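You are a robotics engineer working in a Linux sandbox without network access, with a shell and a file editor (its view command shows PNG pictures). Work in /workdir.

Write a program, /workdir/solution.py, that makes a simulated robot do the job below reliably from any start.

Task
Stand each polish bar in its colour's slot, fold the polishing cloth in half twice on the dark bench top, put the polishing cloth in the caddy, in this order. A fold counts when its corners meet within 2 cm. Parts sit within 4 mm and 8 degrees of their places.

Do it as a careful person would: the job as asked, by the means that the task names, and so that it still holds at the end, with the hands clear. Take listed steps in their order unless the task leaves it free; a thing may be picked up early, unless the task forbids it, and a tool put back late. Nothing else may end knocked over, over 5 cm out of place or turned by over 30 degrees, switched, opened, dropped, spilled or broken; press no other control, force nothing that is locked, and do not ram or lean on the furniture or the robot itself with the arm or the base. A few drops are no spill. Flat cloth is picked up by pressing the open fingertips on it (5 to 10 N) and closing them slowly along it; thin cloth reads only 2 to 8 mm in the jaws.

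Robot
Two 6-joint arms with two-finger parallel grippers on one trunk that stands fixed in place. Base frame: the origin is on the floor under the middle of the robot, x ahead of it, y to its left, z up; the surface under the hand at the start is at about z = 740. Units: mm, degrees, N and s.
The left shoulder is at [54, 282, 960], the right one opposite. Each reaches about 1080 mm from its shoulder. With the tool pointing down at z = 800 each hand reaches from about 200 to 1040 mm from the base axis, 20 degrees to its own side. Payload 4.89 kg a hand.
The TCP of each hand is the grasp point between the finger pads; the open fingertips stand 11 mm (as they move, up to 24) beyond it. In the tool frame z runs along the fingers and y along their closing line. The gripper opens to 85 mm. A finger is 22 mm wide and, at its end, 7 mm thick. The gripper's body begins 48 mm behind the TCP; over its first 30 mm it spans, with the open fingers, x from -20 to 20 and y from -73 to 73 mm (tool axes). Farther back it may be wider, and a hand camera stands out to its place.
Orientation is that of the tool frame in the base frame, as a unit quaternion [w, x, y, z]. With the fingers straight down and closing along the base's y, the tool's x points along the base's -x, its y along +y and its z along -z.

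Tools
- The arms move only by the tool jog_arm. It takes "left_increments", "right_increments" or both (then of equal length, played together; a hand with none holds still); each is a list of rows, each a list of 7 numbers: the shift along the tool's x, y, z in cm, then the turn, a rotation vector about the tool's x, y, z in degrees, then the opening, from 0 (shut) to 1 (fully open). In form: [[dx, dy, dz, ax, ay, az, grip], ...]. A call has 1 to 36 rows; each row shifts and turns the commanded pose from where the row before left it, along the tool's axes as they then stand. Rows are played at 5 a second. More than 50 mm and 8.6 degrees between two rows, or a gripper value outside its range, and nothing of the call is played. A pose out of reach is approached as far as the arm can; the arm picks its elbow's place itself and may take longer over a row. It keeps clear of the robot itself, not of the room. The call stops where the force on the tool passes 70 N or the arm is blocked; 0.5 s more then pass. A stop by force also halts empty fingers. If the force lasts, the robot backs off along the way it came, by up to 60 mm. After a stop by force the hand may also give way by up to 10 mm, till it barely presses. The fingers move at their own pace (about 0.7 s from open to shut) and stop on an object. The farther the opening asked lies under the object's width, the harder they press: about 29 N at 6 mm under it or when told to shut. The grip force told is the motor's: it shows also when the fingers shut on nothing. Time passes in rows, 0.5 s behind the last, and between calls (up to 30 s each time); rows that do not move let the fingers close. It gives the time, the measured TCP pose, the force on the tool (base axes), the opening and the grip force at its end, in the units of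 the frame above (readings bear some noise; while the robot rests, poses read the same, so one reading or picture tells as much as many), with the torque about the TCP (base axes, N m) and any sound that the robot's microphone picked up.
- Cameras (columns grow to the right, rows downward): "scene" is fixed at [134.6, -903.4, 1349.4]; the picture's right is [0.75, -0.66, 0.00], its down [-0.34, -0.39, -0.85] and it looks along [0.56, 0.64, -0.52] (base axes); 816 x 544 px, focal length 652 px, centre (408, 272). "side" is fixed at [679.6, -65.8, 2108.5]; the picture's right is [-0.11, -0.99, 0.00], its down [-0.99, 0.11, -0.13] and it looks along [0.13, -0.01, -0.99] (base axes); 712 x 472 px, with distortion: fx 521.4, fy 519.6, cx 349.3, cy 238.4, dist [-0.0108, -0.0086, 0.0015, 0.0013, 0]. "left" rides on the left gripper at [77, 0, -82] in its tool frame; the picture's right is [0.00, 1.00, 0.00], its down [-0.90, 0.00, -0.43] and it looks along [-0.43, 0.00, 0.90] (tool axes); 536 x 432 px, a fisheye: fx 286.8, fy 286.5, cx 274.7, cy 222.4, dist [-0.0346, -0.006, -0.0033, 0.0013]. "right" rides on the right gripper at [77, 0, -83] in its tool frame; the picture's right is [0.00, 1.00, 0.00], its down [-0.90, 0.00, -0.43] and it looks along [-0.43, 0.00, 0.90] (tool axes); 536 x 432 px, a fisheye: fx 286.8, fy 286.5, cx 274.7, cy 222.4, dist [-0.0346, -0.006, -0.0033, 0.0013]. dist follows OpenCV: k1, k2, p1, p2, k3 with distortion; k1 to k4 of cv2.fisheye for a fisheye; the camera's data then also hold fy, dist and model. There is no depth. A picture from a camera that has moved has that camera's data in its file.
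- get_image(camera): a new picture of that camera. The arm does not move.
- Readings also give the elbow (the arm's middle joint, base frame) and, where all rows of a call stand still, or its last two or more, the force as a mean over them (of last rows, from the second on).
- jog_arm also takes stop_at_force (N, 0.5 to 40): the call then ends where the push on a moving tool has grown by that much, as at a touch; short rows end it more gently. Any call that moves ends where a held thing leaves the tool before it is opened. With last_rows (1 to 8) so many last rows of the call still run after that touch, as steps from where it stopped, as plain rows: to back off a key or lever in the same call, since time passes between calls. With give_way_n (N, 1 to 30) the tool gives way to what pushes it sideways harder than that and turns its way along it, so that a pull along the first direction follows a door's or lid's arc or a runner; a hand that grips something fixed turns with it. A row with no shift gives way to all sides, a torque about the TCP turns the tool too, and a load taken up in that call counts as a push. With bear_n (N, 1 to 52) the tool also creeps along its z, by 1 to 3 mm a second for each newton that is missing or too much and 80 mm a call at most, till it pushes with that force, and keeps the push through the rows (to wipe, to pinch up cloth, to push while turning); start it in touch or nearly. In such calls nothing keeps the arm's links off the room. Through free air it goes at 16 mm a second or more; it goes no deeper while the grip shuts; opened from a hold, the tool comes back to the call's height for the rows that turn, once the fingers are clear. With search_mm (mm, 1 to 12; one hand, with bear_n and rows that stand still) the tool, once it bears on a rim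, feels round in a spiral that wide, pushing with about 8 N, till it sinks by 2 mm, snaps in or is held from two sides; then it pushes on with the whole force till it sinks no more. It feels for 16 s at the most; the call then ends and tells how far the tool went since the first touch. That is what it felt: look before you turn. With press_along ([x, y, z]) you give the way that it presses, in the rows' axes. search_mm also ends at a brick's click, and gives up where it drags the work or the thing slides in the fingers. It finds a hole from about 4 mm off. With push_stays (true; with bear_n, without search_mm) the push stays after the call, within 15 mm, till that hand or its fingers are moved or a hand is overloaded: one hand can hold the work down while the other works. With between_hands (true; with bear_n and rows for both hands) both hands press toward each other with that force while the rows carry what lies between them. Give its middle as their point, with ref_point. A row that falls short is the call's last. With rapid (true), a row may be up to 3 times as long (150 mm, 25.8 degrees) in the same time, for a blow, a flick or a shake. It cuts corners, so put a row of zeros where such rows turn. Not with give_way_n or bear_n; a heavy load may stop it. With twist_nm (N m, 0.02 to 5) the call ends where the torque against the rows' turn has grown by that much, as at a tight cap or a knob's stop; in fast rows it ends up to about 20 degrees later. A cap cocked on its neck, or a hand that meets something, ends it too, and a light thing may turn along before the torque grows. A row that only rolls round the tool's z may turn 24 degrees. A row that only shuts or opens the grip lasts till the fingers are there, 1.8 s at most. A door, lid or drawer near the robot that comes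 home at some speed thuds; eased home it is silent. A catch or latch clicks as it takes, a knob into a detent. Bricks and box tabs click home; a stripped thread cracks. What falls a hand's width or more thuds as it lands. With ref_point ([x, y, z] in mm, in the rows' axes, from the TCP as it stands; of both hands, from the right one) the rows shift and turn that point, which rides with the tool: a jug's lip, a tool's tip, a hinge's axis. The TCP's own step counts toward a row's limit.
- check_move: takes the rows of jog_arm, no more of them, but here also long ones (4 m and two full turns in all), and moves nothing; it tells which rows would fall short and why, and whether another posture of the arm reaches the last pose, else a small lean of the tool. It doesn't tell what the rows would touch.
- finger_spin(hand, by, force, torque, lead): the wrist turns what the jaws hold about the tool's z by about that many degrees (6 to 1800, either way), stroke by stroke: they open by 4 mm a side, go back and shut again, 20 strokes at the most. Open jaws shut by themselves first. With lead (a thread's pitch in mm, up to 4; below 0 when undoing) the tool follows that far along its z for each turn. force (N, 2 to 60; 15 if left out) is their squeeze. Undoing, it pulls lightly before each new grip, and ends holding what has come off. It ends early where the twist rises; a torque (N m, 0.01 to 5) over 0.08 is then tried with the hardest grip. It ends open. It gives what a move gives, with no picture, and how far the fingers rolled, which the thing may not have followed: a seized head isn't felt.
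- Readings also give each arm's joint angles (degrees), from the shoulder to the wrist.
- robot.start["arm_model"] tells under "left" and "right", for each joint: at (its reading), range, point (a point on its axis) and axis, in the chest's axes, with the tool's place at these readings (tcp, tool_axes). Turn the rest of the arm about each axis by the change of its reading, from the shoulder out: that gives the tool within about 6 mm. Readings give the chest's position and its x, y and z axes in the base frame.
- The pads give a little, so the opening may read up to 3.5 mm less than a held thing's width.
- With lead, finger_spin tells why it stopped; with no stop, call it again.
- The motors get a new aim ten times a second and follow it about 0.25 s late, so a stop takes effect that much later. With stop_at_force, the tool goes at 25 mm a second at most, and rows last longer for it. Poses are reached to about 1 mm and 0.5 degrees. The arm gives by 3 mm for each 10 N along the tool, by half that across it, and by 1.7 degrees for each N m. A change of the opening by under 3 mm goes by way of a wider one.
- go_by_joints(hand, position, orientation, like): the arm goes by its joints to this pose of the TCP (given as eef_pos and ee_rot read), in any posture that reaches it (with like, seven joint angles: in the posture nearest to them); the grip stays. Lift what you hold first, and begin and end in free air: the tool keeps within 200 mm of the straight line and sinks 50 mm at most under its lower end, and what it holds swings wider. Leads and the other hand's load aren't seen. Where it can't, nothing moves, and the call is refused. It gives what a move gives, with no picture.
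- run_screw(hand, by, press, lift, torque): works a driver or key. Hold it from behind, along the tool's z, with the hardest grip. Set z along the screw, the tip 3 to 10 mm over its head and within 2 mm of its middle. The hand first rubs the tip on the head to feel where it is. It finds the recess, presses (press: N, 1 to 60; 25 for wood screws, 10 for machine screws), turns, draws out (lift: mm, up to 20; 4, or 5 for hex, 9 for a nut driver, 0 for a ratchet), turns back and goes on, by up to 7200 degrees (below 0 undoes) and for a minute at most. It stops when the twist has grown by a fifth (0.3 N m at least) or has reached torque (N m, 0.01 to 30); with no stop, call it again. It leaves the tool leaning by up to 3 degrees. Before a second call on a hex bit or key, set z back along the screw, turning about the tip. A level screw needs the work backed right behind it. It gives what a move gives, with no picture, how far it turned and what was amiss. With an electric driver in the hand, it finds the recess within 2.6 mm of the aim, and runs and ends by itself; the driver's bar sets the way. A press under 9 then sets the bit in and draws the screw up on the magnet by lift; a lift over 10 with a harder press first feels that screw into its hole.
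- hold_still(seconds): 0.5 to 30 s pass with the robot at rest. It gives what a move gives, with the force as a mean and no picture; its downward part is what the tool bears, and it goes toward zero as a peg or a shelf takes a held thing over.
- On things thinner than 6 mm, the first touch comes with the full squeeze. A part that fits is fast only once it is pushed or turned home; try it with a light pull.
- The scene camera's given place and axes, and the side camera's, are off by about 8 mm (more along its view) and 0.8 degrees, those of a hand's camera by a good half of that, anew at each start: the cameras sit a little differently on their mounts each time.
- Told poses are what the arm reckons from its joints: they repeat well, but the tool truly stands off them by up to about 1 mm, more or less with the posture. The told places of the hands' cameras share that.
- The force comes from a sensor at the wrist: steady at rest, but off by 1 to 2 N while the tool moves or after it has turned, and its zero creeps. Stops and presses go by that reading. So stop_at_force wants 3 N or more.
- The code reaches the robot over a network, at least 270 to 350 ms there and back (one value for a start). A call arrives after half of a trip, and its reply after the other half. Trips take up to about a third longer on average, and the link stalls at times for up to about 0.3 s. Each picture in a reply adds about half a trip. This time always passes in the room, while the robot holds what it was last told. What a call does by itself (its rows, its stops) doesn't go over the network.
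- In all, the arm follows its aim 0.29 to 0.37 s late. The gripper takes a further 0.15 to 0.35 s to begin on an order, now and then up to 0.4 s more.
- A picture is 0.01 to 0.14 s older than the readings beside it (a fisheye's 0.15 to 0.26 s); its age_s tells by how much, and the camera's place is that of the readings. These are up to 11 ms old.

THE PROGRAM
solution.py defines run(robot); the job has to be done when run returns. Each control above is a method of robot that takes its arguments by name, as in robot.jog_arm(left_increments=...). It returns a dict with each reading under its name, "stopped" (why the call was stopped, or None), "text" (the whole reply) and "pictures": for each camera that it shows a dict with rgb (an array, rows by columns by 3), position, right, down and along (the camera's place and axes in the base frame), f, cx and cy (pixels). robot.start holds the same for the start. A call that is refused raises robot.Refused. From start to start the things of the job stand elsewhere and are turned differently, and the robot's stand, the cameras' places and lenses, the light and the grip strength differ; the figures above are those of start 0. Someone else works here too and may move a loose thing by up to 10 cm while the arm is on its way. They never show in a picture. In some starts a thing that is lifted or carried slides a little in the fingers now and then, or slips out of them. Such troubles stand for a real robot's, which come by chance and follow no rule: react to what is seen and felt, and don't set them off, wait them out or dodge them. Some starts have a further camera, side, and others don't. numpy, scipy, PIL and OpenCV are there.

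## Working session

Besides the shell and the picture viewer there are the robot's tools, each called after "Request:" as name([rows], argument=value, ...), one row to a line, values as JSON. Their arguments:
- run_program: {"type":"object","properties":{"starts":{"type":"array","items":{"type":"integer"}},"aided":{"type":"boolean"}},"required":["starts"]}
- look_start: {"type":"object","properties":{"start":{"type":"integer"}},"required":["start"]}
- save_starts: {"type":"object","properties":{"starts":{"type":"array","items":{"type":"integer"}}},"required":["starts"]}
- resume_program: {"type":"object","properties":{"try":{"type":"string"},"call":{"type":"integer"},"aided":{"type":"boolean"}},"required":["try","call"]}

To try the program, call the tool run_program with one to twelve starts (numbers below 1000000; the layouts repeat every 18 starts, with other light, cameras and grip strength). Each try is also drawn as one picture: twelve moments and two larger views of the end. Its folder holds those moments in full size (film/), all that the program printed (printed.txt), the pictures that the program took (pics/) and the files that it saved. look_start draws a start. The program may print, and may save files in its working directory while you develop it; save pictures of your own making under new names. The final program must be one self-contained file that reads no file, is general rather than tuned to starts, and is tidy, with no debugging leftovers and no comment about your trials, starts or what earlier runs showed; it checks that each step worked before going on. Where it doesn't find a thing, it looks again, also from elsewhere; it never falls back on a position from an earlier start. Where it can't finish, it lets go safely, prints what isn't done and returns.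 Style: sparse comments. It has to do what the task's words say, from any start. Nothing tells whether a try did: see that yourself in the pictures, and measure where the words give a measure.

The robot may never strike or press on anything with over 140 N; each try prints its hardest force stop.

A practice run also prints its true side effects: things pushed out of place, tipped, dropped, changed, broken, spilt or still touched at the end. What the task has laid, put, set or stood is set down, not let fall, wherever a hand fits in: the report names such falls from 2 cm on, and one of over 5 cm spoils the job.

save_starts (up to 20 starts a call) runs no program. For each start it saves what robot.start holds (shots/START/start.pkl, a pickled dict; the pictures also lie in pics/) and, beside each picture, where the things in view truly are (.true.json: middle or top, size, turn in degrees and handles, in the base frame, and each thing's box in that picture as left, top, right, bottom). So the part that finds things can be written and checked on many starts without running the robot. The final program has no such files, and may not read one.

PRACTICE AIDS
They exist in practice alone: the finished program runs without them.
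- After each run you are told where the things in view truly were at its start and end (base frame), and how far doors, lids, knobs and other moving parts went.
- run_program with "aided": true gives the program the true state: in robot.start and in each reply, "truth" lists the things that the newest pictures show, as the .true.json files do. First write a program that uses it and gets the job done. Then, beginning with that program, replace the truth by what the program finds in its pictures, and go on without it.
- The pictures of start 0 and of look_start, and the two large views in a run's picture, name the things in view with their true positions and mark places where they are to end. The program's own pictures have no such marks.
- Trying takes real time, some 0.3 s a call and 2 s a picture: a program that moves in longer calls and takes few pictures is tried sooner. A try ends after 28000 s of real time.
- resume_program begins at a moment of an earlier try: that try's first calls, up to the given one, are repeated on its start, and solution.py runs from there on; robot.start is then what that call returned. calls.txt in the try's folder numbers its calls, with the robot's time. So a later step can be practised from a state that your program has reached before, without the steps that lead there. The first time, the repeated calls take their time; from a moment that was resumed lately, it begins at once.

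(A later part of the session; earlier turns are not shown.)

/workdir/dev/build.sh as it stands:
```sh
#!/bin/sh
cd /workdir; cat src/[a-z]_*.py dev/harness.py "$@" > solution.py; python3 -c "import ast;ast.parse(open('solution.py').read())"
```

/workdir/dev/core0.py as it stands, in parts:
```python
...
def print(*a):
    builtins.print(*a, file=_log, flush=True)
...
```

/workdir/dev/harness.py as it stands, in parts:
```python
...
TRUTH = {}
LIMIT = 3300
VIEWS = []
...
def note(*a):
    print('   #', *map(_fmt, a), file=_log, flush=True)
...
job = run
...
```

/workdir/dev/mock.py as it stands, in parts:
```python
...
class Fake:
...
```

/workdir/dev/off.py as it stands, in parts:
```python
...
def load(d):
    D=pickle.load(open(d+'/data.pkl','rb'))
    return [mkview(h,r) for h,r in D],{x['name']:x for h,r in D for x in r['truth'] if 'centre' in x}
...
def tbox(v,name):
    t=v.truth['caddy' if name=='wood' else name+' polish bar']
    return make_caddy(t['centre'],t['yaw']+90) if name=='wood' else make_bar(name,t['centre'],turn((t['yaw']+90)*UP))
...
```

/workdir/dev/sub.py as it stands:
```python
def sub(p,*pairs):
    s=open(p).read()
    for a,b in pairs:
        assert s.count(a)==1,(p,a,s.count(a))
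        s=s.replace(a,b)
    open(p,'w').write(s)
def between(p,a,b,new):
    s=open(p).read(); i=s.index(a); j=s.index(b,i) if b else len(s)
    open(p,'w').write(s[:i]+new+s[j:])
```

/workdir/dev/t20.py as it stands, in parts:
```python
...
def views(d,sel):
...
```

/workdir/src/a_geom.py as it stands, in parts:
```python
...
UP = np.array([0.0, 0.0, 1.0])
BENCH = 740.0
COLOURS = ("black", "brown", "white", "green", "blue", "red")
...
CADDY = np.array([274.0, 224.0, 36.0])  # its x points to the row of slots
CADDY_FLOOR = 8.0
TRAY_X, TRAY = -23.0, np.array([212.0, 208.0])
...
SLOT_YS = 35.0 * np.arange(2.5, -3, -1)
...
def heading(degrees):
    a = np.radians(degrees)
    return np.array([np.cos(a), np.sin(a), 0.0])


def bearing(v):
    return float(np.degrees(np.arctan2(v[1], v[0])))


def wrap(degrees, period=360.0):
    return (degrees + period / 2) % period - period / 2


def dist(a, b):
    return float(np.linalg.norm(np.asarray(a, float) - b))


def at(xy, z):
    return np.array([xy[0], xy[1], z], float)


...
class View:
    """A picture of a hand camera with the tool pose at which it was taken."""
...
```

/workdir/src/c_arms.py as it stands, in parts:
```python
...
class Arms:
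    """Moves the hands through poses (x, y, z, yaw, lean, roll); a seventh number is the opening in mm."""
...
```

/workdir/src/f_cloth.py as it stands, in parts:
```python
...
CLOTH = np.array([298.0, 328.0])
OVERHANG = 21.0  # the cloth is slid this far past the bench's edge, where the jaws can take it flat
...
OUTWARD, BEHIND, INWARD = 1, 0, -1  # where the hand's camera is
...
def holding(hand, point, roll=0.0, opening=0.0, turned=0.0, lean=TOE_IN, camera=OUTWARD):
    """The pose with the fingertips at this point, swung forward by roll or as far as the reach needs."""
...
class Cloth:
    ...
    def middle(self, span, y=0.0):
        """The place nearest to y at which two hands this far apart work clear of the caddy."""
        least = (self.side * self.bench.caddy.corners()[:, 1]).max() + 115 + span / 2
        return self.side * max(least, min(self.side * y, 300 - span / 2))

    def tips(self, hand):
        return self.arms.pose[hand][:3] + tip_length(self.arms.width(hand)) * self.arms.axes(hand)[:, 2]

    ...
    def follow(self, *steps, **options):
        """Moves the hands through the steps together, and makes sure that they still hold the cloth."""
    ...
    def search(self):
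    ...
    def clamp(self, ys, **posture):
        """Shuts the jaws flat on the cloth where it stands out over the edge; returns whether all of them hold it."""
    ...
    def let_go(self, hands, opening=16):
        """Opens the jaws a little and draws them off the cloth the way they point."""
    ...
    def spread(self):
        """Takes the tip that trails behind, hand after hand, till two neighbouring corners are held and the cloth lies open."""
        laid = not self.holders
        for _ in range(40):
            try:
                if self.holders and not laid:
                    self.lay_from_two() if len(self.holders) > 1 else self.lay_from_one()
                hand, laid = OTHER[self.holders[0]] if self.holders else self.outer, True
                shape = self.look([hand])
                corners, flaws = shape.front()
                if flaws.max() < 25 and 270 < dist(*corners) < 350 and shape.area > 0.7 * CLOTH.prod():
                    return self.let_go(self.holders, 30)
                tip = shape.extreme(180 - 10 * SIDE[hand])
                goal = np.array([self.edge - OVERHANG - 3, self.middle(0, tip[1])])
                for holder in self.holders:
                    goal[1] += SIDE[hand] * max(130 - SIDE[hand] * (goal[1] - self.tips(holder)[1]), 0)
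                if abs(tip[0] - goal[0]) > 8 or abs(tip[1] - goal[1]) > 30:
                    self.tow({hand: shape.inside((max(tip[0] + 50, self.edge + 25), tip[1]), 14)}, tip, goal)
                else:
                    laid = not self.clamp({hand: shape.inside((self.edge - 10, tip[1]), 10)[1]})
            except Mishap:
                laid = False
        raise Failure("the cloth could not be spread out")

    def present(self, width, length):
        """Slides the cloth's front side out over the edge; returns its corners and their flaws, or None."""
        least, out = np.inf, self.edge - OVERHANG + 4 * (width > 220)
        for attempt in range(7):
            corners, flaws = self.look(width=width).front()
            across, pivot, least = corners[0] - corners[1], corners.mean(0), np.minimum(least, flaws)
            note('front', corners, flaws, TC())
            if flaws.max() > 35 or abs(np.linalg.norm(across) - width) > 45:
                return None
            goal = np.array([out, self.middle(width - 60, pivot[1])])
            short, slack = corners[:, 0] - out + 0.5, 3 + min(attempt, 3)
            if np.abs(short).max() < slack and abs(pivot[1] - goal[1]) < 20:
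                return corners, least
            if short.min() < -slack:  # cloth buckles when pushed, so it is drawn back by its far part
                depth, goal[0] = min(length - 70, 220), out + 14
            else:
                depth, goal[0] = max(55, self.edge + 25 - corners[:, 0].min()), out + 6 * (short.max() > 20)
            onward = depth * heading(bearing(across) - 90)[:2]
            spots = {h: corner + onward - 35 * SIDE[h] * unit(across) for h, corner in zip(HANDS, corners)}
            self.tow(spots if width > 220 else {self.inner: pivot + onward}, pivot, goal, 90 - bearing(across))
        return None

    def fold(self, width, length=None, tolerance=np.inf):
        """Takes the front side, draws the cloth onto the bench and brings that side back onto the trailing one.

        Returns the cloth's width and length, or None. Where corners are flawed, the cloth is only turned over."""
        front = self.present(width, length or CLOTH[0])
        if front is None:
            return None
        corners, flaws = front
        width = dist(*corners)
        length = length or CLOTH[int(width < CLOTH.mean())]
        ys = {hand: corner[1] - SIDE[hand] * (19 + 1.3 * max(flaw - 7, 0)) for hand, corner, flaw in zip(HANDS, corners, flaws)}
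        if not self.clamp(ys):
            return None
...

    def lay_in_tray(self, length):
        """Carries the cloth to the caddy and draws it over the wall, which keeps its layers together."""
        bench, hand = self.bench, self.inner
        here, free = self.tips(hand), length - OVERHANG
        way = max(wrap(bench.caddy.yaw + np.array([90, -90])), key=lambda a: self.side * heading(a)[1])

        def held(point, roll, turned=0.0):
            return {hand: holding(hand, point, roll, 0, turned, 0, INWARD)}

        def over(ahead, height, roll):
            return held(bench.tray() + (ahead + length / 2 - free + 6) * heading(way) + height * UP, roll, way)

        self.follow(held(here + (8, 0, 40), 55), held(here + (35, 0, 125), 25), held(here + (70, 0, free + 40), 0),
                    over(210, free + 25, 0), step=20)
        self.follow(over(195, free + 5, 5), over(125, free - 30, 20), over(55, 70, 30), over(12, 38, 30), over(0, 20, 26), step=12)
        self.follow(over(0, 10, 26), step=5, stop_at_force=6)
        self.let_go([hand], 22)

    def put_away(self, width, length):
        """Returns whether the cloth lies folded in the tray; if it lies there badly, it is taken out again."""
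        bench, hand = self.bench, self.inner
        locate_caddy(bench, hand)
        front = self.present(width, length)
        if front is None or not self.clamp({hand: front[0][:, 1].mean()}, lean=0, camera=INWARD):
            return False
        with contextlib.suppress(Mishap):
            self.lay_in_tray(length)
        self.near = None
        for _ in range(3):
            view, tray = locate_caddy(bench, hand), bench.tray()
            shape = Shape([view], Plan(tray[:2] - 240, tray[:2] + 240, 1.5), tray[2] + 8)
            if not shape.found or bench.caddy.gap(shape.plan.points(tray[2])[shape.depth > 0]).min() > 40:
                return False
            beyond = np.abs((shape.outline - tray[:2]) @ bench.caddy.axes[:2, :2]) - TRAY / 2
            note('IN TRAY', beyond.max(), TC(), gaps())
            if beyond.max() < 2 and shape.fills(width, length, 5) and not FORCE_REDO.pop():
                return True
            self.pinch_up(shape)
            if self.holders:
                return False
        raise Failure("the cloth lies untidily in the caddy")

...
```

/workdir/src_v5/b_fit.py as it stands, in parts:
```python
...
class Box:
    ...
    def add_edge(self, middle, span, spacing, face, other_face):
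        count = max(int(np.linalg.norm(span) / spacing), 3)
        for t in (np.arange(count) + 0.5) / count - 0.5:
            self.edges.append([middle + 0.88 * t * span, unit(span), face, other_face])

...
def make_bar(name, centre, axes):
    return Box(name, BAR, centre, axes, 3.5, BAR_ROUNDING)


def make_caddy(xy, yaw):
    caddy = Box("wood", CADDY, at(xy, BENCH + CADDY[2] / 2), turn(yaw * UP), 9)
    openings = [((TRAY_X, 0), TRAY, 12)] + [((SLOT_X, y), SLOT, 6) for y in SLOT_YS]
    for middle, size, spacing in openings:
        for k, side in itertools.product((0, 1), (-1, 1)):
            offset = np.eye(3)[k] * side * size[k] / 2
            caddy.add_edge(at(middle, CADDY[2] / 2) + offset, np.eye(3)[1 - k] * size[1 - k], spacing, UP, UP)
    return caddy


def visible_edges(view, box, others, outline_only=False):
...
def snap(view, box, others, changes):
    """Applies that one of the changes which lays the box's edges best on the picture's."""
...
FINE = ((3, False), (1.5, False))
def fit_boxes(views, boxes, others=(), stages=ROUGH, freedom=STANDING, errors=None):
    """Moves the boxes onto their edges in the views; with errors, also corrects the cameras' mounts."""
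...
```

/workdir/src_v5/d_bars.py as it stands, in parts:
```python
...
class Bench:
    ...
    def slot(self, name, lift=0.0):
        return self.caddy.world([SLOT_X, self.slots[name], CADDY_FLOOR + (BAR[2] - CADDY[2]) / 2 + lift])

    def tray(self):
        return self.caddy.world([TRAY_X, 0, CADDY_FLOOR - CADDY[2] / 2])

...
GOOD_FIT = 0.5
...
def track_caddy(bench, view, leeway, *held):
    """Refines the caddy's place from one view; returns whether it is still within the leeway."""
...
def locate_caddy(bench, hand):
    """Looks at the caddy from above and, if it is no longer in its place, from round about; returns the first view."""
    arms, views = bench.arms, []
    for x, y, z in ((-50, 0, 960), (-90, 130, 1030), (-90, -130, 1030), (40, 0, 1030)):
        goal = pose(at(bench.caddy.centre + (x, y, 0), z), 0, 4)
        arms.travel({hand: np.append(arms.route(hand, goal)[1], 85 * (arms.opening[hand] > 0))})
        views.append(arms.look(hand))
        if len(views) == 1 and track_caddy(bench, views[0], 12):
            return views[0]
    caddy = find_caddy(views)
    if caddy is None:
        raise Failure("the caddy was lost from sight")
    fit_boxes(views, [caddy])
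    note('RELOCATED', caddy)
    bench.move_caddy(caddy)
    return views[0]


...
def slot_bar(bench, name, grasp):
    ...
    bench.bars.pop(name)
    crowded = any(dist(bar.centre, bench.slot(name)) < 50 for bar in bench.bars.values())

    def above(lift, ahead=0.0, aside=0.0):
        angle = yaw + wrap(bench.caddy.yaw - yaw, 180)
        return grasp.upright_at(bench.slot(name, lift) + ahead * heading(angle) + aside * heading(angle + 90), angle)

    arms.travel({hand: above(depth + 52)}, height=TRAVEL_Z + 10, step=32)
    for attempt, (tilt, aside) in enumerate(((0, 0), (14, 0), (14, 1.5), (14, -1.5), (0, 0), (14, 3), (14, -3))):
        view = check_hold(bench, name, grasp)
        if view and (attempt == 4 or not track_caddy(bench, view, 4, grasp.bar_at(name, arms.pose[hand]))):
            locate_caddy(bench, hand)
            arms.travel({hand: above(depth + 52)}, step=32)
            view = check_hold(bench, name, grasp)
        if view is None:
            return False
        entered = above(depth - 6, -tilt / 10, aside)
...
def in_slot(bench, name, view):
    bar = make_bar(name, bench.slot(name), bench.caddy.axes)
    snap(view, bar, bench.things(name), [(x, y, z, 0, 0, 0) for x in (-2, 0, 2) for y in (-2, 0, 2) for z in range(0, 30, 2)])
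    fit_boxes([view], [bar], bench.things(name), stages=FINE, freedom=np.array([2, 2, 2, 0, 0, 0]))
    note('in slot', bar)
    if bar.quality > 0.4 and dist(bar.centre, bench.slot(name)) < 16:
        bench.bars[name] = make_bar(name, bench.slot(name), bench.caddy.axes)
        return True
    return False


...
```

View /workdir/dev/t.png

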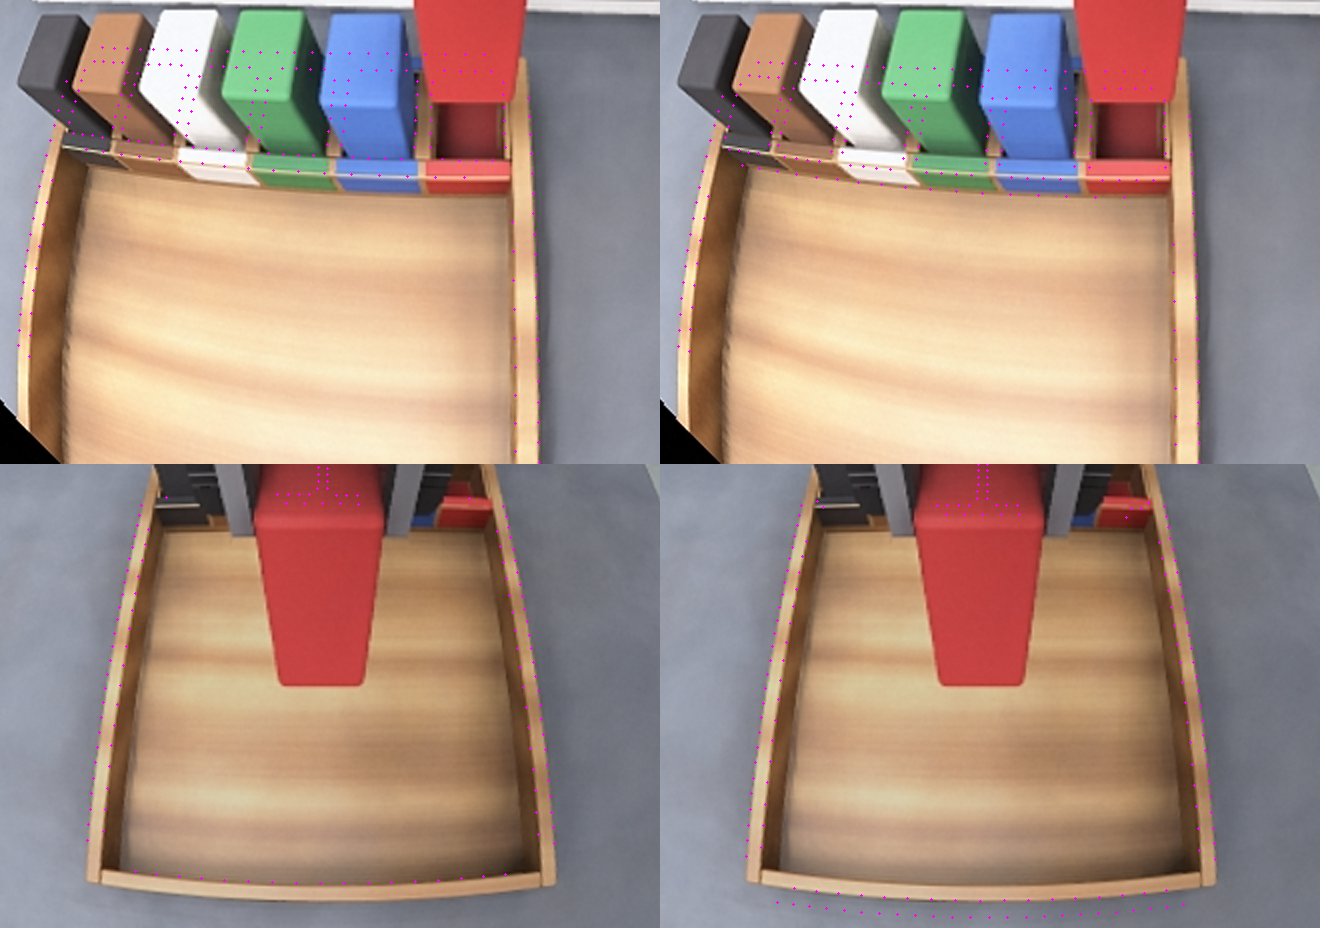

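```bash
cd /workdir; cat > dev/t26.py <<'E'
exec(open('/workdir/dev/off.py').read())
import re
rng=np.random.default_rng(0); cases=[]
if not os.path.exists('dev/track.pkl'):
    for d in sorted(glob.glob('runs/02[015]_*')):
        want=[]; n=0
        for l in open(d+'/log.txt'):
            m=re.match(r'\[(\d+)\] look',l); n=int(m[1]) if m else n
            if '# caddy wood' in l: want.append(n)
        with open(d+'/views.pkl','rb') as f:
            while True:
                try: r=pickle.load(f)
                except EOFError: break
                if r['n'] in want: r['d']=d; cases.append(r)
    pickle.dump(cases,open('dev/track.pkl','wb'))
cases=pickle.load(open('dev/track.pkl','rb')); E=[]
for r in cases:
    v=View(r['hand'],r['picture'],r['tcp'],r['axes'],r['width'],r['error']); v.truth={x['name']:x for x in r['truth'] or [] if 'centre' in x}
    if 'caddy' not in v.truth: continue
    t=tbox(v,'wood'); b=Bench(None); b.slots={n:0 for n in COLOURS}
    b.bars={n:tbox(v,n) for n in COLOURS if n+' polish bar' in v.truth}
    b.caddy=make_caddy(t.centre+rng.uniform(-3,3,3),t.yaw); b.move_caddy=lambda c:setattr(b,'caddy',c)
    ok=track_caddy(b,v,99); e=(b.caddy.centre-t.centre)[:2]; E.append(e)
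    if not ok or abs(e).max()>2.2: print(r['d'],r['n'],ok,e.round(1),round(b.caddy.quality,2),(v.tcp-t.centre).round())
E=np.array(E); g=abs(E).max(1)<3; print(len(E),E[g].mean(0),E[g].std(0))
E
time python3 dev/t26.py
python3 - <<'E'
import sys; sys.path.insert(0,'dev')
from sub import *
sub('src/b_fit.py',("""np.eye(3)[1 - k] * size[1 - k], spacing, UP, UP)
""","""np.eye(3)[1 - k] * size[1 - k], spacing, UP, UP)
    foot_of_labels = np.array([TRAY_X + TRAY[0] / 2, 0, CADDY_FLOOR - CADDY[2] / 2])
    caddy.add_edge(foot_of_labels, TRAY[1] * heading(90), 6, heading(180), heading(180))
"""))
E
python3 dev/t26.py
```

```text
runs/021_start16 150 True [-7.7 -0.8] 0.75 [-50.  -1. 202.]
runs/025_start1009 137 True [-8.5  0.8] 1.0 [107. -86. 153.]
183 [-0.11721523 -0.203106  ] [0.76767058 0.65815677]
183 [ 0.20044099 -0.19392338] [0.75430056 0.65940075]
real	0m15.431s
user	0m13.155s
sys	0m1.345s
```

```bash
cd /workdir; cat > dev/t27.py <<'E'
exec(open('/workdir/dev/off.py').read())
import re
cases=[]
if not os.path.exists('dev/inslot.pkl'):
    for d in sorted(glob.glob('runs/02[15]_*')):
        want={}; n=0
        for l in open(d+'/log.txt'):
            m=re.match(r'\[(\d+)\] look',l); n=int(m[1]) if m else n
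            if '# in slot' in l: want.setdefault(n,[]).append(l.split()[3].split('[')[0])
        with open(d+'/views.pkl','rb') as f:
            while True:
                try: r=pickle.load(f)
                except EOFError: break
                if r['n'] in want: r['d']=d; r['names']=want[r['n']]; cases.append(r)
    pickle.dump(cases,open('dev/inslot.pkl','wb'))
cases=pickle.load(open('dev/inslot.pkl','rb')); Q={True:[],False:[]}
for r in cases:
    v=View(r['hand'],r['picture'],r['tcp'],r['axes'],r['width'],r['error']); v.truth={x['name']:x for x in r['truth'] or [] if 'centre' in x}
    if 'caddy' not in v.truth: continue
    cad=tbox(v,'wood'); bars={n:tbox(v,n) for n in COLOURS if n+' polish bar' in v.truth}
    for name in r['names']:
        if name not in bars: print('missing',r['d'],r['n'],name); continue
        others=[cad]+[b for n,b in bars.items() if n!=name]; row=[]
        for dz in (0,-8,-14,-26):
            bar=make_bar(name,bars[name].centre+(0,0,dz),cad.axes); c0=bar.centre.copy()
            snap(v,bar,others,[(x,y,0,0,0,0) for x in (-2,0,2) for y in (-2,0,2)])
            fit_boxes([v],[bar],others,stages=FINE,freedom=np.array([2,2,0,0,0,0]))
            row+=[bar.quality,dist(bar.centre,c0)]
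        Q[len(r['names'])>1].append(row)
        if row[0]<0.6 or row[1]>5: print(r['d'],r['n'],name,np.round(row,2),bars[name].centre[2])
for k in Q: print(k,len(Q[k])); print(np.percentile(Q[k],[0,5,25,50,75,95,100],axis=0).round(2))
E
time python3 dev/t27.py
```

```text
runs/021_start13 46 brown [0.58 2.06 0.57 3.43 0.63 3.57 0.57 3.96] 785.0
runs/025_start1009 145 red [0.57 1.61 0.56 7.22 0.35 3.98 0.33 1.05] 785.0
True 96
[[ 0.57  0.12  0.5   1.09  0.22  0.11  0.    0.56]
 [ 0.65  0.27  0.57  2.3   0.41  1.19  0.24  1.1 ]
 [ 0.77  0.75  0.68  6.16  0.5   3.02  0.39  2.88]
 [ 0.87  1.13  0.76  7.6   0.57  5.15  0.43  5.03]
 [ 0.97  1.5   0.89  8.67  0.7  11.65  0.52  6.99]
 [ 1.    2.6   1.   10.02  0.84 14.68  0.83  9.23]
 [ 1.    3.65  1.   11.07  1.   17.89  1.   25.14]]
False 96
[[ 0.58  0.11  0.43  0.23  0.22  0.09  0.17  0.46]
 [ 0.69  0.28  0.46  1.41  0.42  0.51  0.3   1.44]
 [ 0.83  0.57  0.63  2.73  0.5   1.09  0.36  2.47]
 [ 0.89  0.89  0.73  3.32  0.55  2.53  0.38  3.4 ]
 [ 0.96  1.23  0.78  4.1   0.64  4.76  0.46  4.11]
 [ 1.    2.07  0.84  5.67  0.74  7.59  0.56  6.91]
 [ 1.    3.57  0.92  6.44  0.78  9.91  0.59 10.58]]
real	0m16.107s
user	0m15.581s
sys	0m0.495s
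```

```bash
cd /workdir; cat > dev/t28.py <<'E'
import re,glob,numpy as np
for d in sorted(glob.glob('runs/0*')):
    try: L=open(d+'/log.txt',errors='ignore').read().split('BARS DONE')[0].split('\n')
    except OSError: continue
    edge=next((l.split()[-1] for l in L if 'EDGE' in l),'?'); prev=None
    for i,l in enumerate(L):
        m=re.match(r'\[(\d+)\] t=\S+ (\w) n=(\d+) p=\[(.*?)\].* w=([\d.]+)',l.replace(', ',','))
        if m and 'left the tool' in l and l.split('(')[-1][0]==m[2]:
            p=np.array(eval(m[4])); f=[x for x in L[i:i+45] if '# found' in x and 'None' not in x][:1]
            q=re.search(r'found (\w+)\[(.*?)\].*tilt(\d+)',f[0]) if f else None
            row=re.search(r'row (\d+)',l)[1]
            print(d[5:],m[1],edge,f'row {row}/{m[3]}',p.round(), (q[1],(np.array(eval(q[2]))-p)[:2].round(),q[3]) if q else 'LOST')
E
python3 dev/t28.py
```

```text
008_start3 54 ? row 1/7 [ 900. -369.  897.] LOST
009_start12 52 ? row 10/20 [802.  33. 941.] LOST
009_start16 109 ? row 1/6 [749. 131. 868.] LOST
009_start8 28 ? row 9/17 [ 658. -298.  855.] LOST
009_start8 169 ? row 13/22 [715. 143. 940.] LOST
010_start12 115 ? row 17/20 [ 901. -245.  935.] LOST
010_start3 25 ? row 12/14 [ 878. -374.  936.] LOST
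010_start8 61 ? row 9/13 [ 678. -303.  936.] LOST
012_start1 25 ? row 11/11 [ 942. -326.  935.] LOST
012_start3 95 ? row 12/20 [ 786. -261.  938.] LOST
012_start3 107 ? row 14/17 [ 878. -398.  937.] LOST
012_start9 39 ? row 12/19 [878. -89. 937.] LOST
012_start9 51 ? row 14/16 [ 958. -246.  936.] LOST
012_start9 91 ? row 8/20 [774. -48. 936.] LOST
013_start1 52 ? row 4/4 [ 640. -306.  883.] LOST
013_start1 97 ? row 10/19 [ 798. -163.  938.] LOST
013_start1 137 ? row 18/23 [ 856. -329.  938.] LOST
013_start12 25 ? row 10/14 [ 827. -137.  938.] LOST
013_start12 146 ? row 21/23 [ 918. -308.  937.] LOST
013_start16 66 ? row 2/9 [ 832. -172.  885.] LOST
013_start16 125 ? row 22/24 [ 906. -237.  937.] LOST
013_start16 178 ? row 22/22 [ 939. -376.  939.] LOST
013_start3 71 ? row 12/18 [ 873. -219.  938.] LOST
013_start3 83 ? row 1/15 [827. -96. 882.] LOST
013_start7 40 ? row 1/6 [750. 311. 867.] LOST
013_start7 50 ? row 25/26 [ 970. -301.  936.] LOST
013_start7 76 ? row 9/13 [ 861. -446.  935.] LOST
014_start12 37 ? row 4/5 [656. -18. 773.] LOST
014_start12 54 ? row 4/6 [657. -19. 772.] LOST
018_start1 38 595.00 row 4/4 [ 814. -107.  883.] LOST
018_start1 83 595.00 row 14/14 [ 951. -404.  912.] LOST
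018_start3 25 595.00 row 11/14 [ 846. -394.  939.] LOST
018_start3 119 595.00 row 14/20 [ 832. -332.  938.] LOST
018_start7 55 646.50 row 4/4 [747. 305. 881.] LOST
018_start7 86 646.50 row 1/13 [ 699. -496.  881.] LOST
018_start7 116 646.50 row 10/10 [749. 101. 903.] LOST
018_start7 159 646.50 row 20/20 [ 996. -507.  911.] LOST
019_start12 88 595.50 row 10/10 [720. 340. 868.] ('green', array([ 40., -40.]), '90')
019_start12 144 595.50 row 1/1 [916. 187. 883.] LOST
019_start7 41 646.50 row 1/3 [750. 310. 867.] LOST
019_start8 81 595.00 row 12/16 [ 669. -334.  933.] ('blue', array([  66., -142.]), '90')
021_start12 56 596.00 row 20/20 [ 952. -268.  909.] ('brown', array([-28.,  80.]), '0')
021_start12 81 596.00 row 13/13 [ 951. -302.  911.] ('white', array([-60.,  15.]), '0')
021_start12 92 596.00 row 2/5 [ 891. -288.  893.] ('white', array([1., 1.]), '0')
021_start12 130 596.00 row 1/1 [715. 336. 881.] ('green', array([3., 5.]), '0')
021_start12 141 596.00 row 13/26 [799.  79. 938.] ('green', array([ 23., 147.]), '90')
021_start15 97 646.00 row 4/4 [851.  -5. 882.] ('blue', array([2., 4.]), '0')
021_start15 98 646.00 row 1/1 [851.  -5. 882.] ('blue', array([2., 4.]), '0')
021_start15 109 646.00 row 1/1 [851.  -4. 882.] ('blue', array([-4., -4.]), '0')
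021_start15 119 646.00 row 4/4 [846. -11. 883.] ('blue', array([2., 3.]), '0')
021_start15 151 646.00 row 1/3 [750. 310. 868.] ('red', array([0., 0.]), '0')
021_start16 80 595.50 row 10/24 [758. 104. 935.] ('green', array([-48., 123.]), '0')
021_start16 91 595.50 row 1/1 [709. 225. 882.] ('green', array([-3.,  4.]), '0')
021_start7 43 646.50 row 1/1 [850. 308. 882.] ('brown', array([ 7., -3.]), '0')
021_start7 130 646.50 row 14/17 [ 919. -374.  938.] ('blue', array([-76., 102.]), '0')
021_start8 39 595.00 row 1/1 [900. -13. 882.] ('brown', array([ 1., -1.]), '0')
021_start9 67 645.00 row 10/20 [810. -99. 936.] ('green', array([-65., 103.]), '0')
022_start10 59 ? row 3/3 [754. -12. 779.] LOST
025_start1005 52 645.00 row 7/21 [793. 153. 935.] ('brown', array([-81.,  46.]), '90')
025_start1005 149 645.00 row 13/27 [838.  26. 936.] ('red', array([ 14., 161.]), '90')
025_start1005 173 645.00 row 1/1 [750. 211. 882.] ('red', array([ 4., -0.]), '180')
025_start1009 103 594.50 row 11/23 [ 766. -164.  935.] ('red', array([-58., 114.]), '0')
025_start1009 114 594.50 row 1/1 [707. -52. 883.] ('red', array([0., 2.]), '0')
025_start1009 125 594.50 row 17/20 [ 887. -396.  934.] ('red', array([-57., 115.]), '0')
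025_start1011 24 596.00 row 4/4 [ 668. -502.  882.] ('black', array([ 1., -0.]), '0')
025_start1011 69 596.00 row 1/6 [ 950. -402.  911.] ('white', array([-82.,  24.]), '90')
025_start1011 110 596.00 row 12/15 [ 881. -331.  937.] ('white', array([-70.,  71.]), '0')
```

```bash
cd /workdir; cp -r src src_v6; python3 - <<'E'
import sys; sys.path.insert(0,'dev')
from sub import *
sub('src/d_bars.py',
 ("((-50, 0, 960), (-90, 130, 1030)","((-25, 0, 965), (-90, 130, 1030)"),
 ("((0, 0), (14, 0), (14, 1.5), (14, -1.5), (0, 0), (14, 3), (14, -3))","((0, 0), (14, 0), (14, 1.3), (14, -1.3), (14, 0), (14, 2.6), (14, -2.6))"),
 ("[(x, y, z, 0, 0, 0) for x in (-2, 0, 2) for y in (-2, 0, 2) for z in range(0, 30, 2)]","[(x, y, 0, 0, 0, 0) for x in (-2, 0, 2) for y in (-2, 0, 2)]"),
 ("freedom=np.array([2, 2, 2, 0, 0, 0]))\n    note('in slot', bar)\n    if bar.quality > 0.4 and dist(bar.centre, bench.slot(name)) < 16:",
  "freedom=np.array([2, 2, 0, 0, 0, 0]))\n    note('in slot', bar)\n    if bar.quality > GOOD_FIT and dist(bar.centre, bench.slot(name)) < 5.5:"))
between('src/f_cloth.py','    def lay_in_tray(self, length):','    def put_away(','''    def lay_in_tray(self, length):
        """Swings the cloth round and trails it over the caddy's wall; hanging free, its layers would part."""
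        bench, hand = self.bench, self.inner
        way = max(wrap(bench.caddy.yaw + np.array([90, -90])), key=lambda a: self.side * heading(a)[1])

        def held(point, roll, turned=way):
            return {hand: holding(hand, point, roll, 0, turned, 0, INWARD)}

        def before(ahead, height):
            return bench.tray() + (ahead + OVERHANG + 6 - length / 2) * heading(way) + height * UP

        here = self.tips(hand)
        foot = at(here + (100, 0, 0), BENCH + 78)
        swing = bearing(foot - before(230, 0))
        self.follow(held(here + (8, 0, 35), 55, 0),
                    *(held(foot - (58 + 20 * t) * heading(t * swing), 35, t * swing) for t in np.linspace(0, 1, 10)),
                    held(before(240, 70), 35, swing), held(before(180, 70), 35), step=12, spin=5)
        self.follow(held(before(120, 70), 35), held(before(55, 64), 30), held(before(12, 38), 30), held(before(0, 20), 26), step=12)
        self.follow(held(before(0, 10), 26), step=5, stop_at_force=6)
        self.let_go([hand], 22)

''')
sub('src/f_cloth.py',
 ("for _ in range(40):\n            try:","for _ in range(70):\n            try:"),
 ("def present(self, width, length):","def present(self, width, length, overhang=OVERHANG, leeway=3):"),
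 ("least, out = np.inf, self.edge - OVERHANG + 4 * (width > 220)","least, out = np.inf, self.edge - overhang"),
 ("corners[:, 0] - out + 0.5, 3 + min(attempt, 3)","corners[:, 0] - out + 0.5, min(leeway + attempt, 6)"),
 ("front = self.present(width, length or CLOTH[0])","front = self.present(width, length or CLOTH[0], OVERHANG if length else OVERHANG - 4)"),
 ("front = self.present(width, length)\n        if front is None or not","front = self.present(width, length, OVERHANG + 2, 5)\n        if front is None or not"))
E
cat > dev/m9.py <<'E'
def main(robot):
    job(robot)
E
sed -i 's/^LIMIT = 3300/LIMIT = 4200/' dev/harness.py; cat dev/mock.py | head -60
```

```text
exec(open('/workdir/dev/off.py').read())
def note(*a): print('  #', *[np.round(x,1).tolist() if isinstance(x,(np.ndarray,float)) else x for x in a])
def dbg(*a): pass
def draw_shape(*a): pass
def gaps(): return ''
def TC(): return ''
START=int(sys.argv[4])
class Fake:
    n=0
    def __init__(s):
        s.P={h:(np.array([600,300*SIDE[h],1000.]),tool()) for h in HANDS}; s.w=dict.fromkeys(HANDS,85.); s.start=s.reply(); s.poly=None; s.script=[]
    def reply(s):
        r={'stopped':None}
        for h in HANDS:
            q=Rotation.from_matrix(s.P[h][1]).as_quat(); r[h+'_ee_rot']=[q[3],*q[:3]]; r[h+'_eef_pos']=s.P[h][0].tolist(); r[h+'_gripper_width']=max(s.w[h],1.5); r[h+'_wrist_force']=[0,0,0]
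        return r
    def jog_arm(s,**k):
        s.n+=1
        for h in HANDS:
            rows=k.get(h+'_increments',[]); low=1e9; m=1e9
            if k.get('stop_at_force')==4: rows=rows[:2]
            for row in rows:
                assert np.linalg.norm(row[:3])<=5 and np.linalg.norm(row[3:6])<=8.6,row
                p,R=s.P[h]; s.P[h]=(p+R@row[:3]*10,R@turn(row[3:6])); s.w[h]=85*row[6]
                q=pose(s.P[h][0],*angles_of(s.P[h][1])); m=min(m,reach_margin(h,q))
            if rows: print(s.n,h[0],len(rows),q.round().astype(int).tolist(),round(s.w[h]),'margin',round(m),'!!!!!'*bool(m<0))
        return s.reply()
    def get_image(s,camera):
        p,R=s.P[camera]; F=R@np.array([[0,-.9031,-.4293],[1,0,0],[0,-.4293,.9031]])
        pic=dict(rgb=np.full((432,536,3),130,np.uint8),f=286.8,fy=286.5,cx=274.7,cy=222.4,model='fisheye',dist=[-0.0346,-0.006,-0.0033,0.0013],position=p+R@[77,0,-82],right=F[:,0],down=F[:,1],along=F[:,2])
        v=View(camera,pic,p,R,85,np.zeros(6)); t=np.linspace(0,1,30)[:,None]; Q=np.array(s.script[0],float)
        pts=np.vstack([a+t*(b-a) for a,b in zip(Q,np.roll(Q,-1,0))]); px=v.project(np.c_[pts,np.full(len(pts),741)])
        cv2.fillPoly(pic['rgb'],[np.round(px*8).astype(np.int32)],(250,220,70),cv2.LINE_AA,3)
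        return {'pictures':{camera:pic}}
E_=float(sys.argv[1]); cy=float(sys.argv[2]); cyaw=float(sys.argv[3])
r=Fake(); arms=Arms(r); bench=Bench(arms); bench.edge=E_; bench.caddy=make_caddy((E_+249-59*(cyaw>90),cy),cyaw); bench.slots=dict(zip(COLOURS,SLOT_YS))
bench.bars={n:make_bar(n,bench.slot(n),bench.caddy.axes) for n in COLOURS}
FORCE_REDO=[False,False,True]
def locate_caddy(b,h):
    arms.travel({h:np.append(pose(at(b.caddy.centre+(-50,0,0),960),0,4),85)}); t=b.tray(); r.script.insert(0,rect(t[0]-E_-73,t[1],146,160)); v=arms.look(h); r.script.pop(0); return v
OV=17
c=Cloth(bench); c.near=np.array([850.,280]); m=c.middle
def rect(x,y,d,w): return [(E_+x,y-w/2),(E_+x+d,y-w/2),(E_+x+d,y+w/2),(E_+x,y+w/2)]
def kite(x,y): return [(E_+x,y),(E_+x+120,y-70),(E_+x+200,y),(E_+x+120,y+70)]
r.script=[kite(210,280),kite(-22,280),kite(70,m(300)-50),kite(-22,m(300)-50),rect(10,m(300),298,328),rect(10,m(300),298,328),rect(-26,m(300),298,328),rect(-16,m(300),298,328),rect(20,m(300),150,328),rect(20,m(300),146,328),rect(30,m(110),328,146),rect(-20,m(110),328,146),rect(20,m(110),160,146),rect(20,m(110),160,146),rect(35,m(110),160,146),rect(35,m(110),160,146),rect(-20,m(110),160,146),rect(-20,m(110),160,146),rect(-20,m(110),160,146)]
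def draw_shape(cl,shape,views): print('   SHAPE',len(r.script),shape.area,*[x.round(1).tolist() for x in shape.front()]); r.script.pop(0)
t=time.process_time(); c.pack(); print(time.process_time()-t)
```

```bash
cd /workdir; for a in "595 -420 0" "645 -270 0" "595 -212 180" "645 -420 0"; do echo == $a; python3 dev/mock.py $a 0 2>&1 | grep -a "margin\|Error\|Failure" | tail -12 | head -8; done
```

```text
== 595 -420 0
131 r 2 [635, -256, 1133, 90, 15, 0] 0 margin 50 
132 l 1 [635, 167, 1133, -90, 15, 0] 0 margin 50 
132 r 1 [635, -251, 1133, 90, 15, 0] 0 margin 50 
133 l 21 [758, 219, 872, -90, 15, -20] 0 margin 50 
133 r 21 [758, -199, 872, 90, 15, 20] 0 margin 49 
134 l 8 [831, 219, 771, -90, 15, -28] 0 margin 4 
134 r 8 [830, -199, 772, 90, 15, 25] 0 margin 8 
135 r 4 [830, -199, 776, 90, 15, 25] 30 margin 15 
== 645 -270 0
131 r 2 [685, -176, 1133, 90, 15, 0] 0 margin 50 
132 l 1 [685, 206, 1133, -90, 15, 0] 0 margin 50 
132 r 1 [685, -171, 1133, 90, 15, 0] 0 margin 50 
133 l 24 [811, 328, 872, -90, 15, -20] 0 margin 50 
133 r 24 [811, -49, 872, 90, 15, 20] 0 margin 3 
134 l 7 [881, 328, 773, -90, 15, -19] 0 margin 3 
134 r 7 [876, -49, 774, 90, 15, 7] 0 margin 7 
135 r 4 [876, -49, 775, 90, 15, 7] 30 margin 9 
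== 595 -212 180
131 r 2 [635, -118, 1133, 90, 15, 0] 0 margin 50 
132 l 1 [635, 264, 1133, -90, 15, 0] 0 margin 50 
132 r 1 [635, -113, 1133, 90, 15, 0] 0 margin 50 
133 l 24 [761, 386, 872, -90, 15, -20] 0 margin 49 
133 r 24 [761, 9, 872, 90, 15, 20] 0 margin 28 
134 l 8 [834, 386, 771, -90, 15, -28] 0 margin 10 
134 r 8 [828, 9, 774, 90, 15, 13] 0 margin 8 
135 r 4 [828, 9, 776, 90, 15, 13] 30 margin 8 
== 645 -420 0
131 r 2 [685, -256, 1133, 90, 15, 0] 0 margin 50 
132 l 1 [685, 167, 1133, -90, 15, 0] 0 margin 50 
132 r 1 [685, -251, 1133, 90, 15, 0] 0 margin 50 
133 l 21 [808, 219, 872, -90, 15, -20] 0 margin 47 
133 r 21 [808, -199, 872, 90, 15, 20] 0 margin 44 
134 l 7 [876, 219, 773, -90, 15, -16] 0 margin 3 
134 r 7 [876, -199, 773, 90, 15, 16] 0 margin 9 
135 r 4 [876, -199, 776, 90, 15, 16] 30 margin 9 
```

```bash
cd /workdir; cat > dev/mock2.py <<'E'
import sys
sys.argv=[0,'595','-420','0','0']
s=open('/workdir/dev/mock.py').read().split('E_=float')[0]; exec(s)
for E_,cy,cyaw in ((595,-420,0),(645,-270,0),(595,-212,180),(645,-420,0),(595,-270,0),(645,300,10)):
    print('==',E_,cy,cyaw)
    r=Fake(); arms=Arms(r); bench=Bench(arms); bench.edge=E_; bench.caddy=make_caddy((E_+249-59*(cyaw>90),cy),cyaw); bench.slots=dict(zip(COLOURS,SLOT_YS))
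    c=Cloth(bench); c.clamp({c.inner:c.middle(107)},lean=0,camera=INWARD); c.lay_in_tray(150)
E
python3 dev/mock2.py | grep -a "==\| 0 margin"
```

```text
== 595 -420 0
4 r 6 [570, 0, 756, -90, 0, 65] 0 margin 29 
5 r 29 [689, -86, 838, -2, 0, 35] 0 margin 30 
6 r 29 [821, -302, 838, 0, 0, 35] 0 margin 30 
7 r 19 [821, -479, 790, 0, 0, 26] 0 margin 31 
8 r 2 [821, -479, 780, 0, 0, 26] 0 margin 41 
== 645 -270 0
4 r 6 [620, 10, 756, -90, 0, 65] 0 margin 32 
5 r 36 [767, -72, 838, 17, 0, 35] 0 margin 30 
6 r 35 [871, -152, 838, 0, 0, 35] 0 margin 5 
7 r 19 [871, -329, 790, 0, 0, 26] 0 margin 30 
8 r 2 [871, -329, 780, 0, 0, 26] 0 margin 39 
== 595 -212 180
4 r 6 [570, 69, 756, -90, 0, 65] 0 margin 25 
5 r 32 [691, -15, 838, -1, 0, 35] 0 margin 26 
6 r 32 [808, -94, 838, 0, 0, 35] 0 margin 4 
7 r 19 [808, -271, 790, 0, 0, 26] 0 margin 30 
8 r 2 [808, -271, 780, 0, 0, 26] 0 margin 39 
== 645 -420 0
4 r 6 [620, 0, 756, -90, 0, 65] 0 margin 32 
5 r 29 [739, -86, 838, -2, 0, 35] 0 margin 30 
6 r 29 [871, -302, 838, 0, 0, 35] 0 margin 10 
7 r 19 [871, -479, 790, 0, 0, 26] 0 margin 31 
8 r 2 [871, -479, 780, 0, 0, 26] 0 margin 41 
== 595 -270 0
4 r 6 [570, 10, 756, -90, 0, 65] 0 margin 29 
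5 r 33 [700, -74, 838, 5, 0, 35] 0 margin 30 
6 r 33 [821, -152, 838, 0, 0, 35] 0 margin 14 
7 r 19 [821, -329, 790, 0, 0, 26] 0 margin 30 
8 r 2 [821, -329, 780, 0, 0, 26] 0 margin 40 
== 645 300 10
4 l 6 [620, -3, 756, 90, 0, -65] 0 margin 32 
5 l 26 [712, 72, 838, 22, 0, -35] 0 margin 33 
6 l 26 [860, 84, 840, -58, 9, -22] 0 margin 4 
7 l 26 [892, 180, 838, 10, 0, -35] 0 margin 6 
8 l 18 [861, 354, 790, 10, 0, -26] 0 margin 30 
9 l 2 [861, 354, 780, 10, 0, -26] 0 margin 39 
```

```bash
cd /workdir; for d in runs/020_* runs/021_*; do echo $d $(stat -c %y $d/state.pkl | cut -c12-19) $(stat -c %y $d/log.txt | cut -c12-19) $(grep -a "t=" $d/log.txt | tail -1 | cut -d' ' -f1,2); done; sh dev/build.sh dev/m9.py
```

```text
runs/020_start180 15:04:09 [16] t=27/41
runs/020_start181 15:04:08 [16] t=28/41
runs/020_start182 15:04:09 [16] t=27/41
runs/020_start183 15:04:07 [16] t=26/39
runs/020_start184 15:04:37 [16] t=27/38
runs/020_start185 15:04:10 [16] t=29/42
runs/020_start186 15:04:08 [16] t=26/41
runs/020_start187 15:04:40 [16] t=26/37
runs/020_start188 15:04:40 [16] t=28/40
runs/020_start189 15:04:38 [16] t=27/41
runs/020_start190 15:04:36 [16] t=26/39
runs/020_start191 15:04:38 [16] t=27/38
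runs/021_start10 15:16:56 15:51:41
runs/021_start12 15:20:13 15:43:16 [403] t=845/1916
runs/021_start13 15:17:38 15:42:03 [359] t=766/1813
runs/021_start15 15:19:13 15:51:26
runs/021_start16 15:18:20 15:48:55 [392] t=837/2251
runs/021_start7 15:18:34 15:40:47 [385] t=770/1769
runs/021_start8 15:16:12 15:47:01 [557] t=1015/2140
runs/021_start9 15:17:06 15:38:43 [330] t=665/1616
stat: cannot statx 'runs/020_start180/state.pkl': No such file or directory
stat: cannot statx 'runs/020_start181/state.pkl': No such file or directory
stat: cannot statx 'runs/020_start182/state.pkl': No such file or directory
stat: cannot statx 'runs/020_start183/state.pkl': No such file or directory
stat: cannot statx 'runs/020_start184/state.pkl': No such file or directory
stat: cannot statx 'runs/020_start185/state.pkl': No such file or directory
stat: cannot statx 'runs/020_start186/state.pkl': No such file or directory
stat: cannot statx 'runs/020_start187/state.pkl': No such file or directory
stat: cannot statx 'runs/020_start188/state.pkl': No such file or directory
stat: cannot statx 'runs/020_start189/state.pkl': No such file or directory
stat: cannot statx 'runs/020_start190/state.pkl': No such file or directory
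stat: cannot statx 'runs/020_start191/state.pkl': No such file or directory
```

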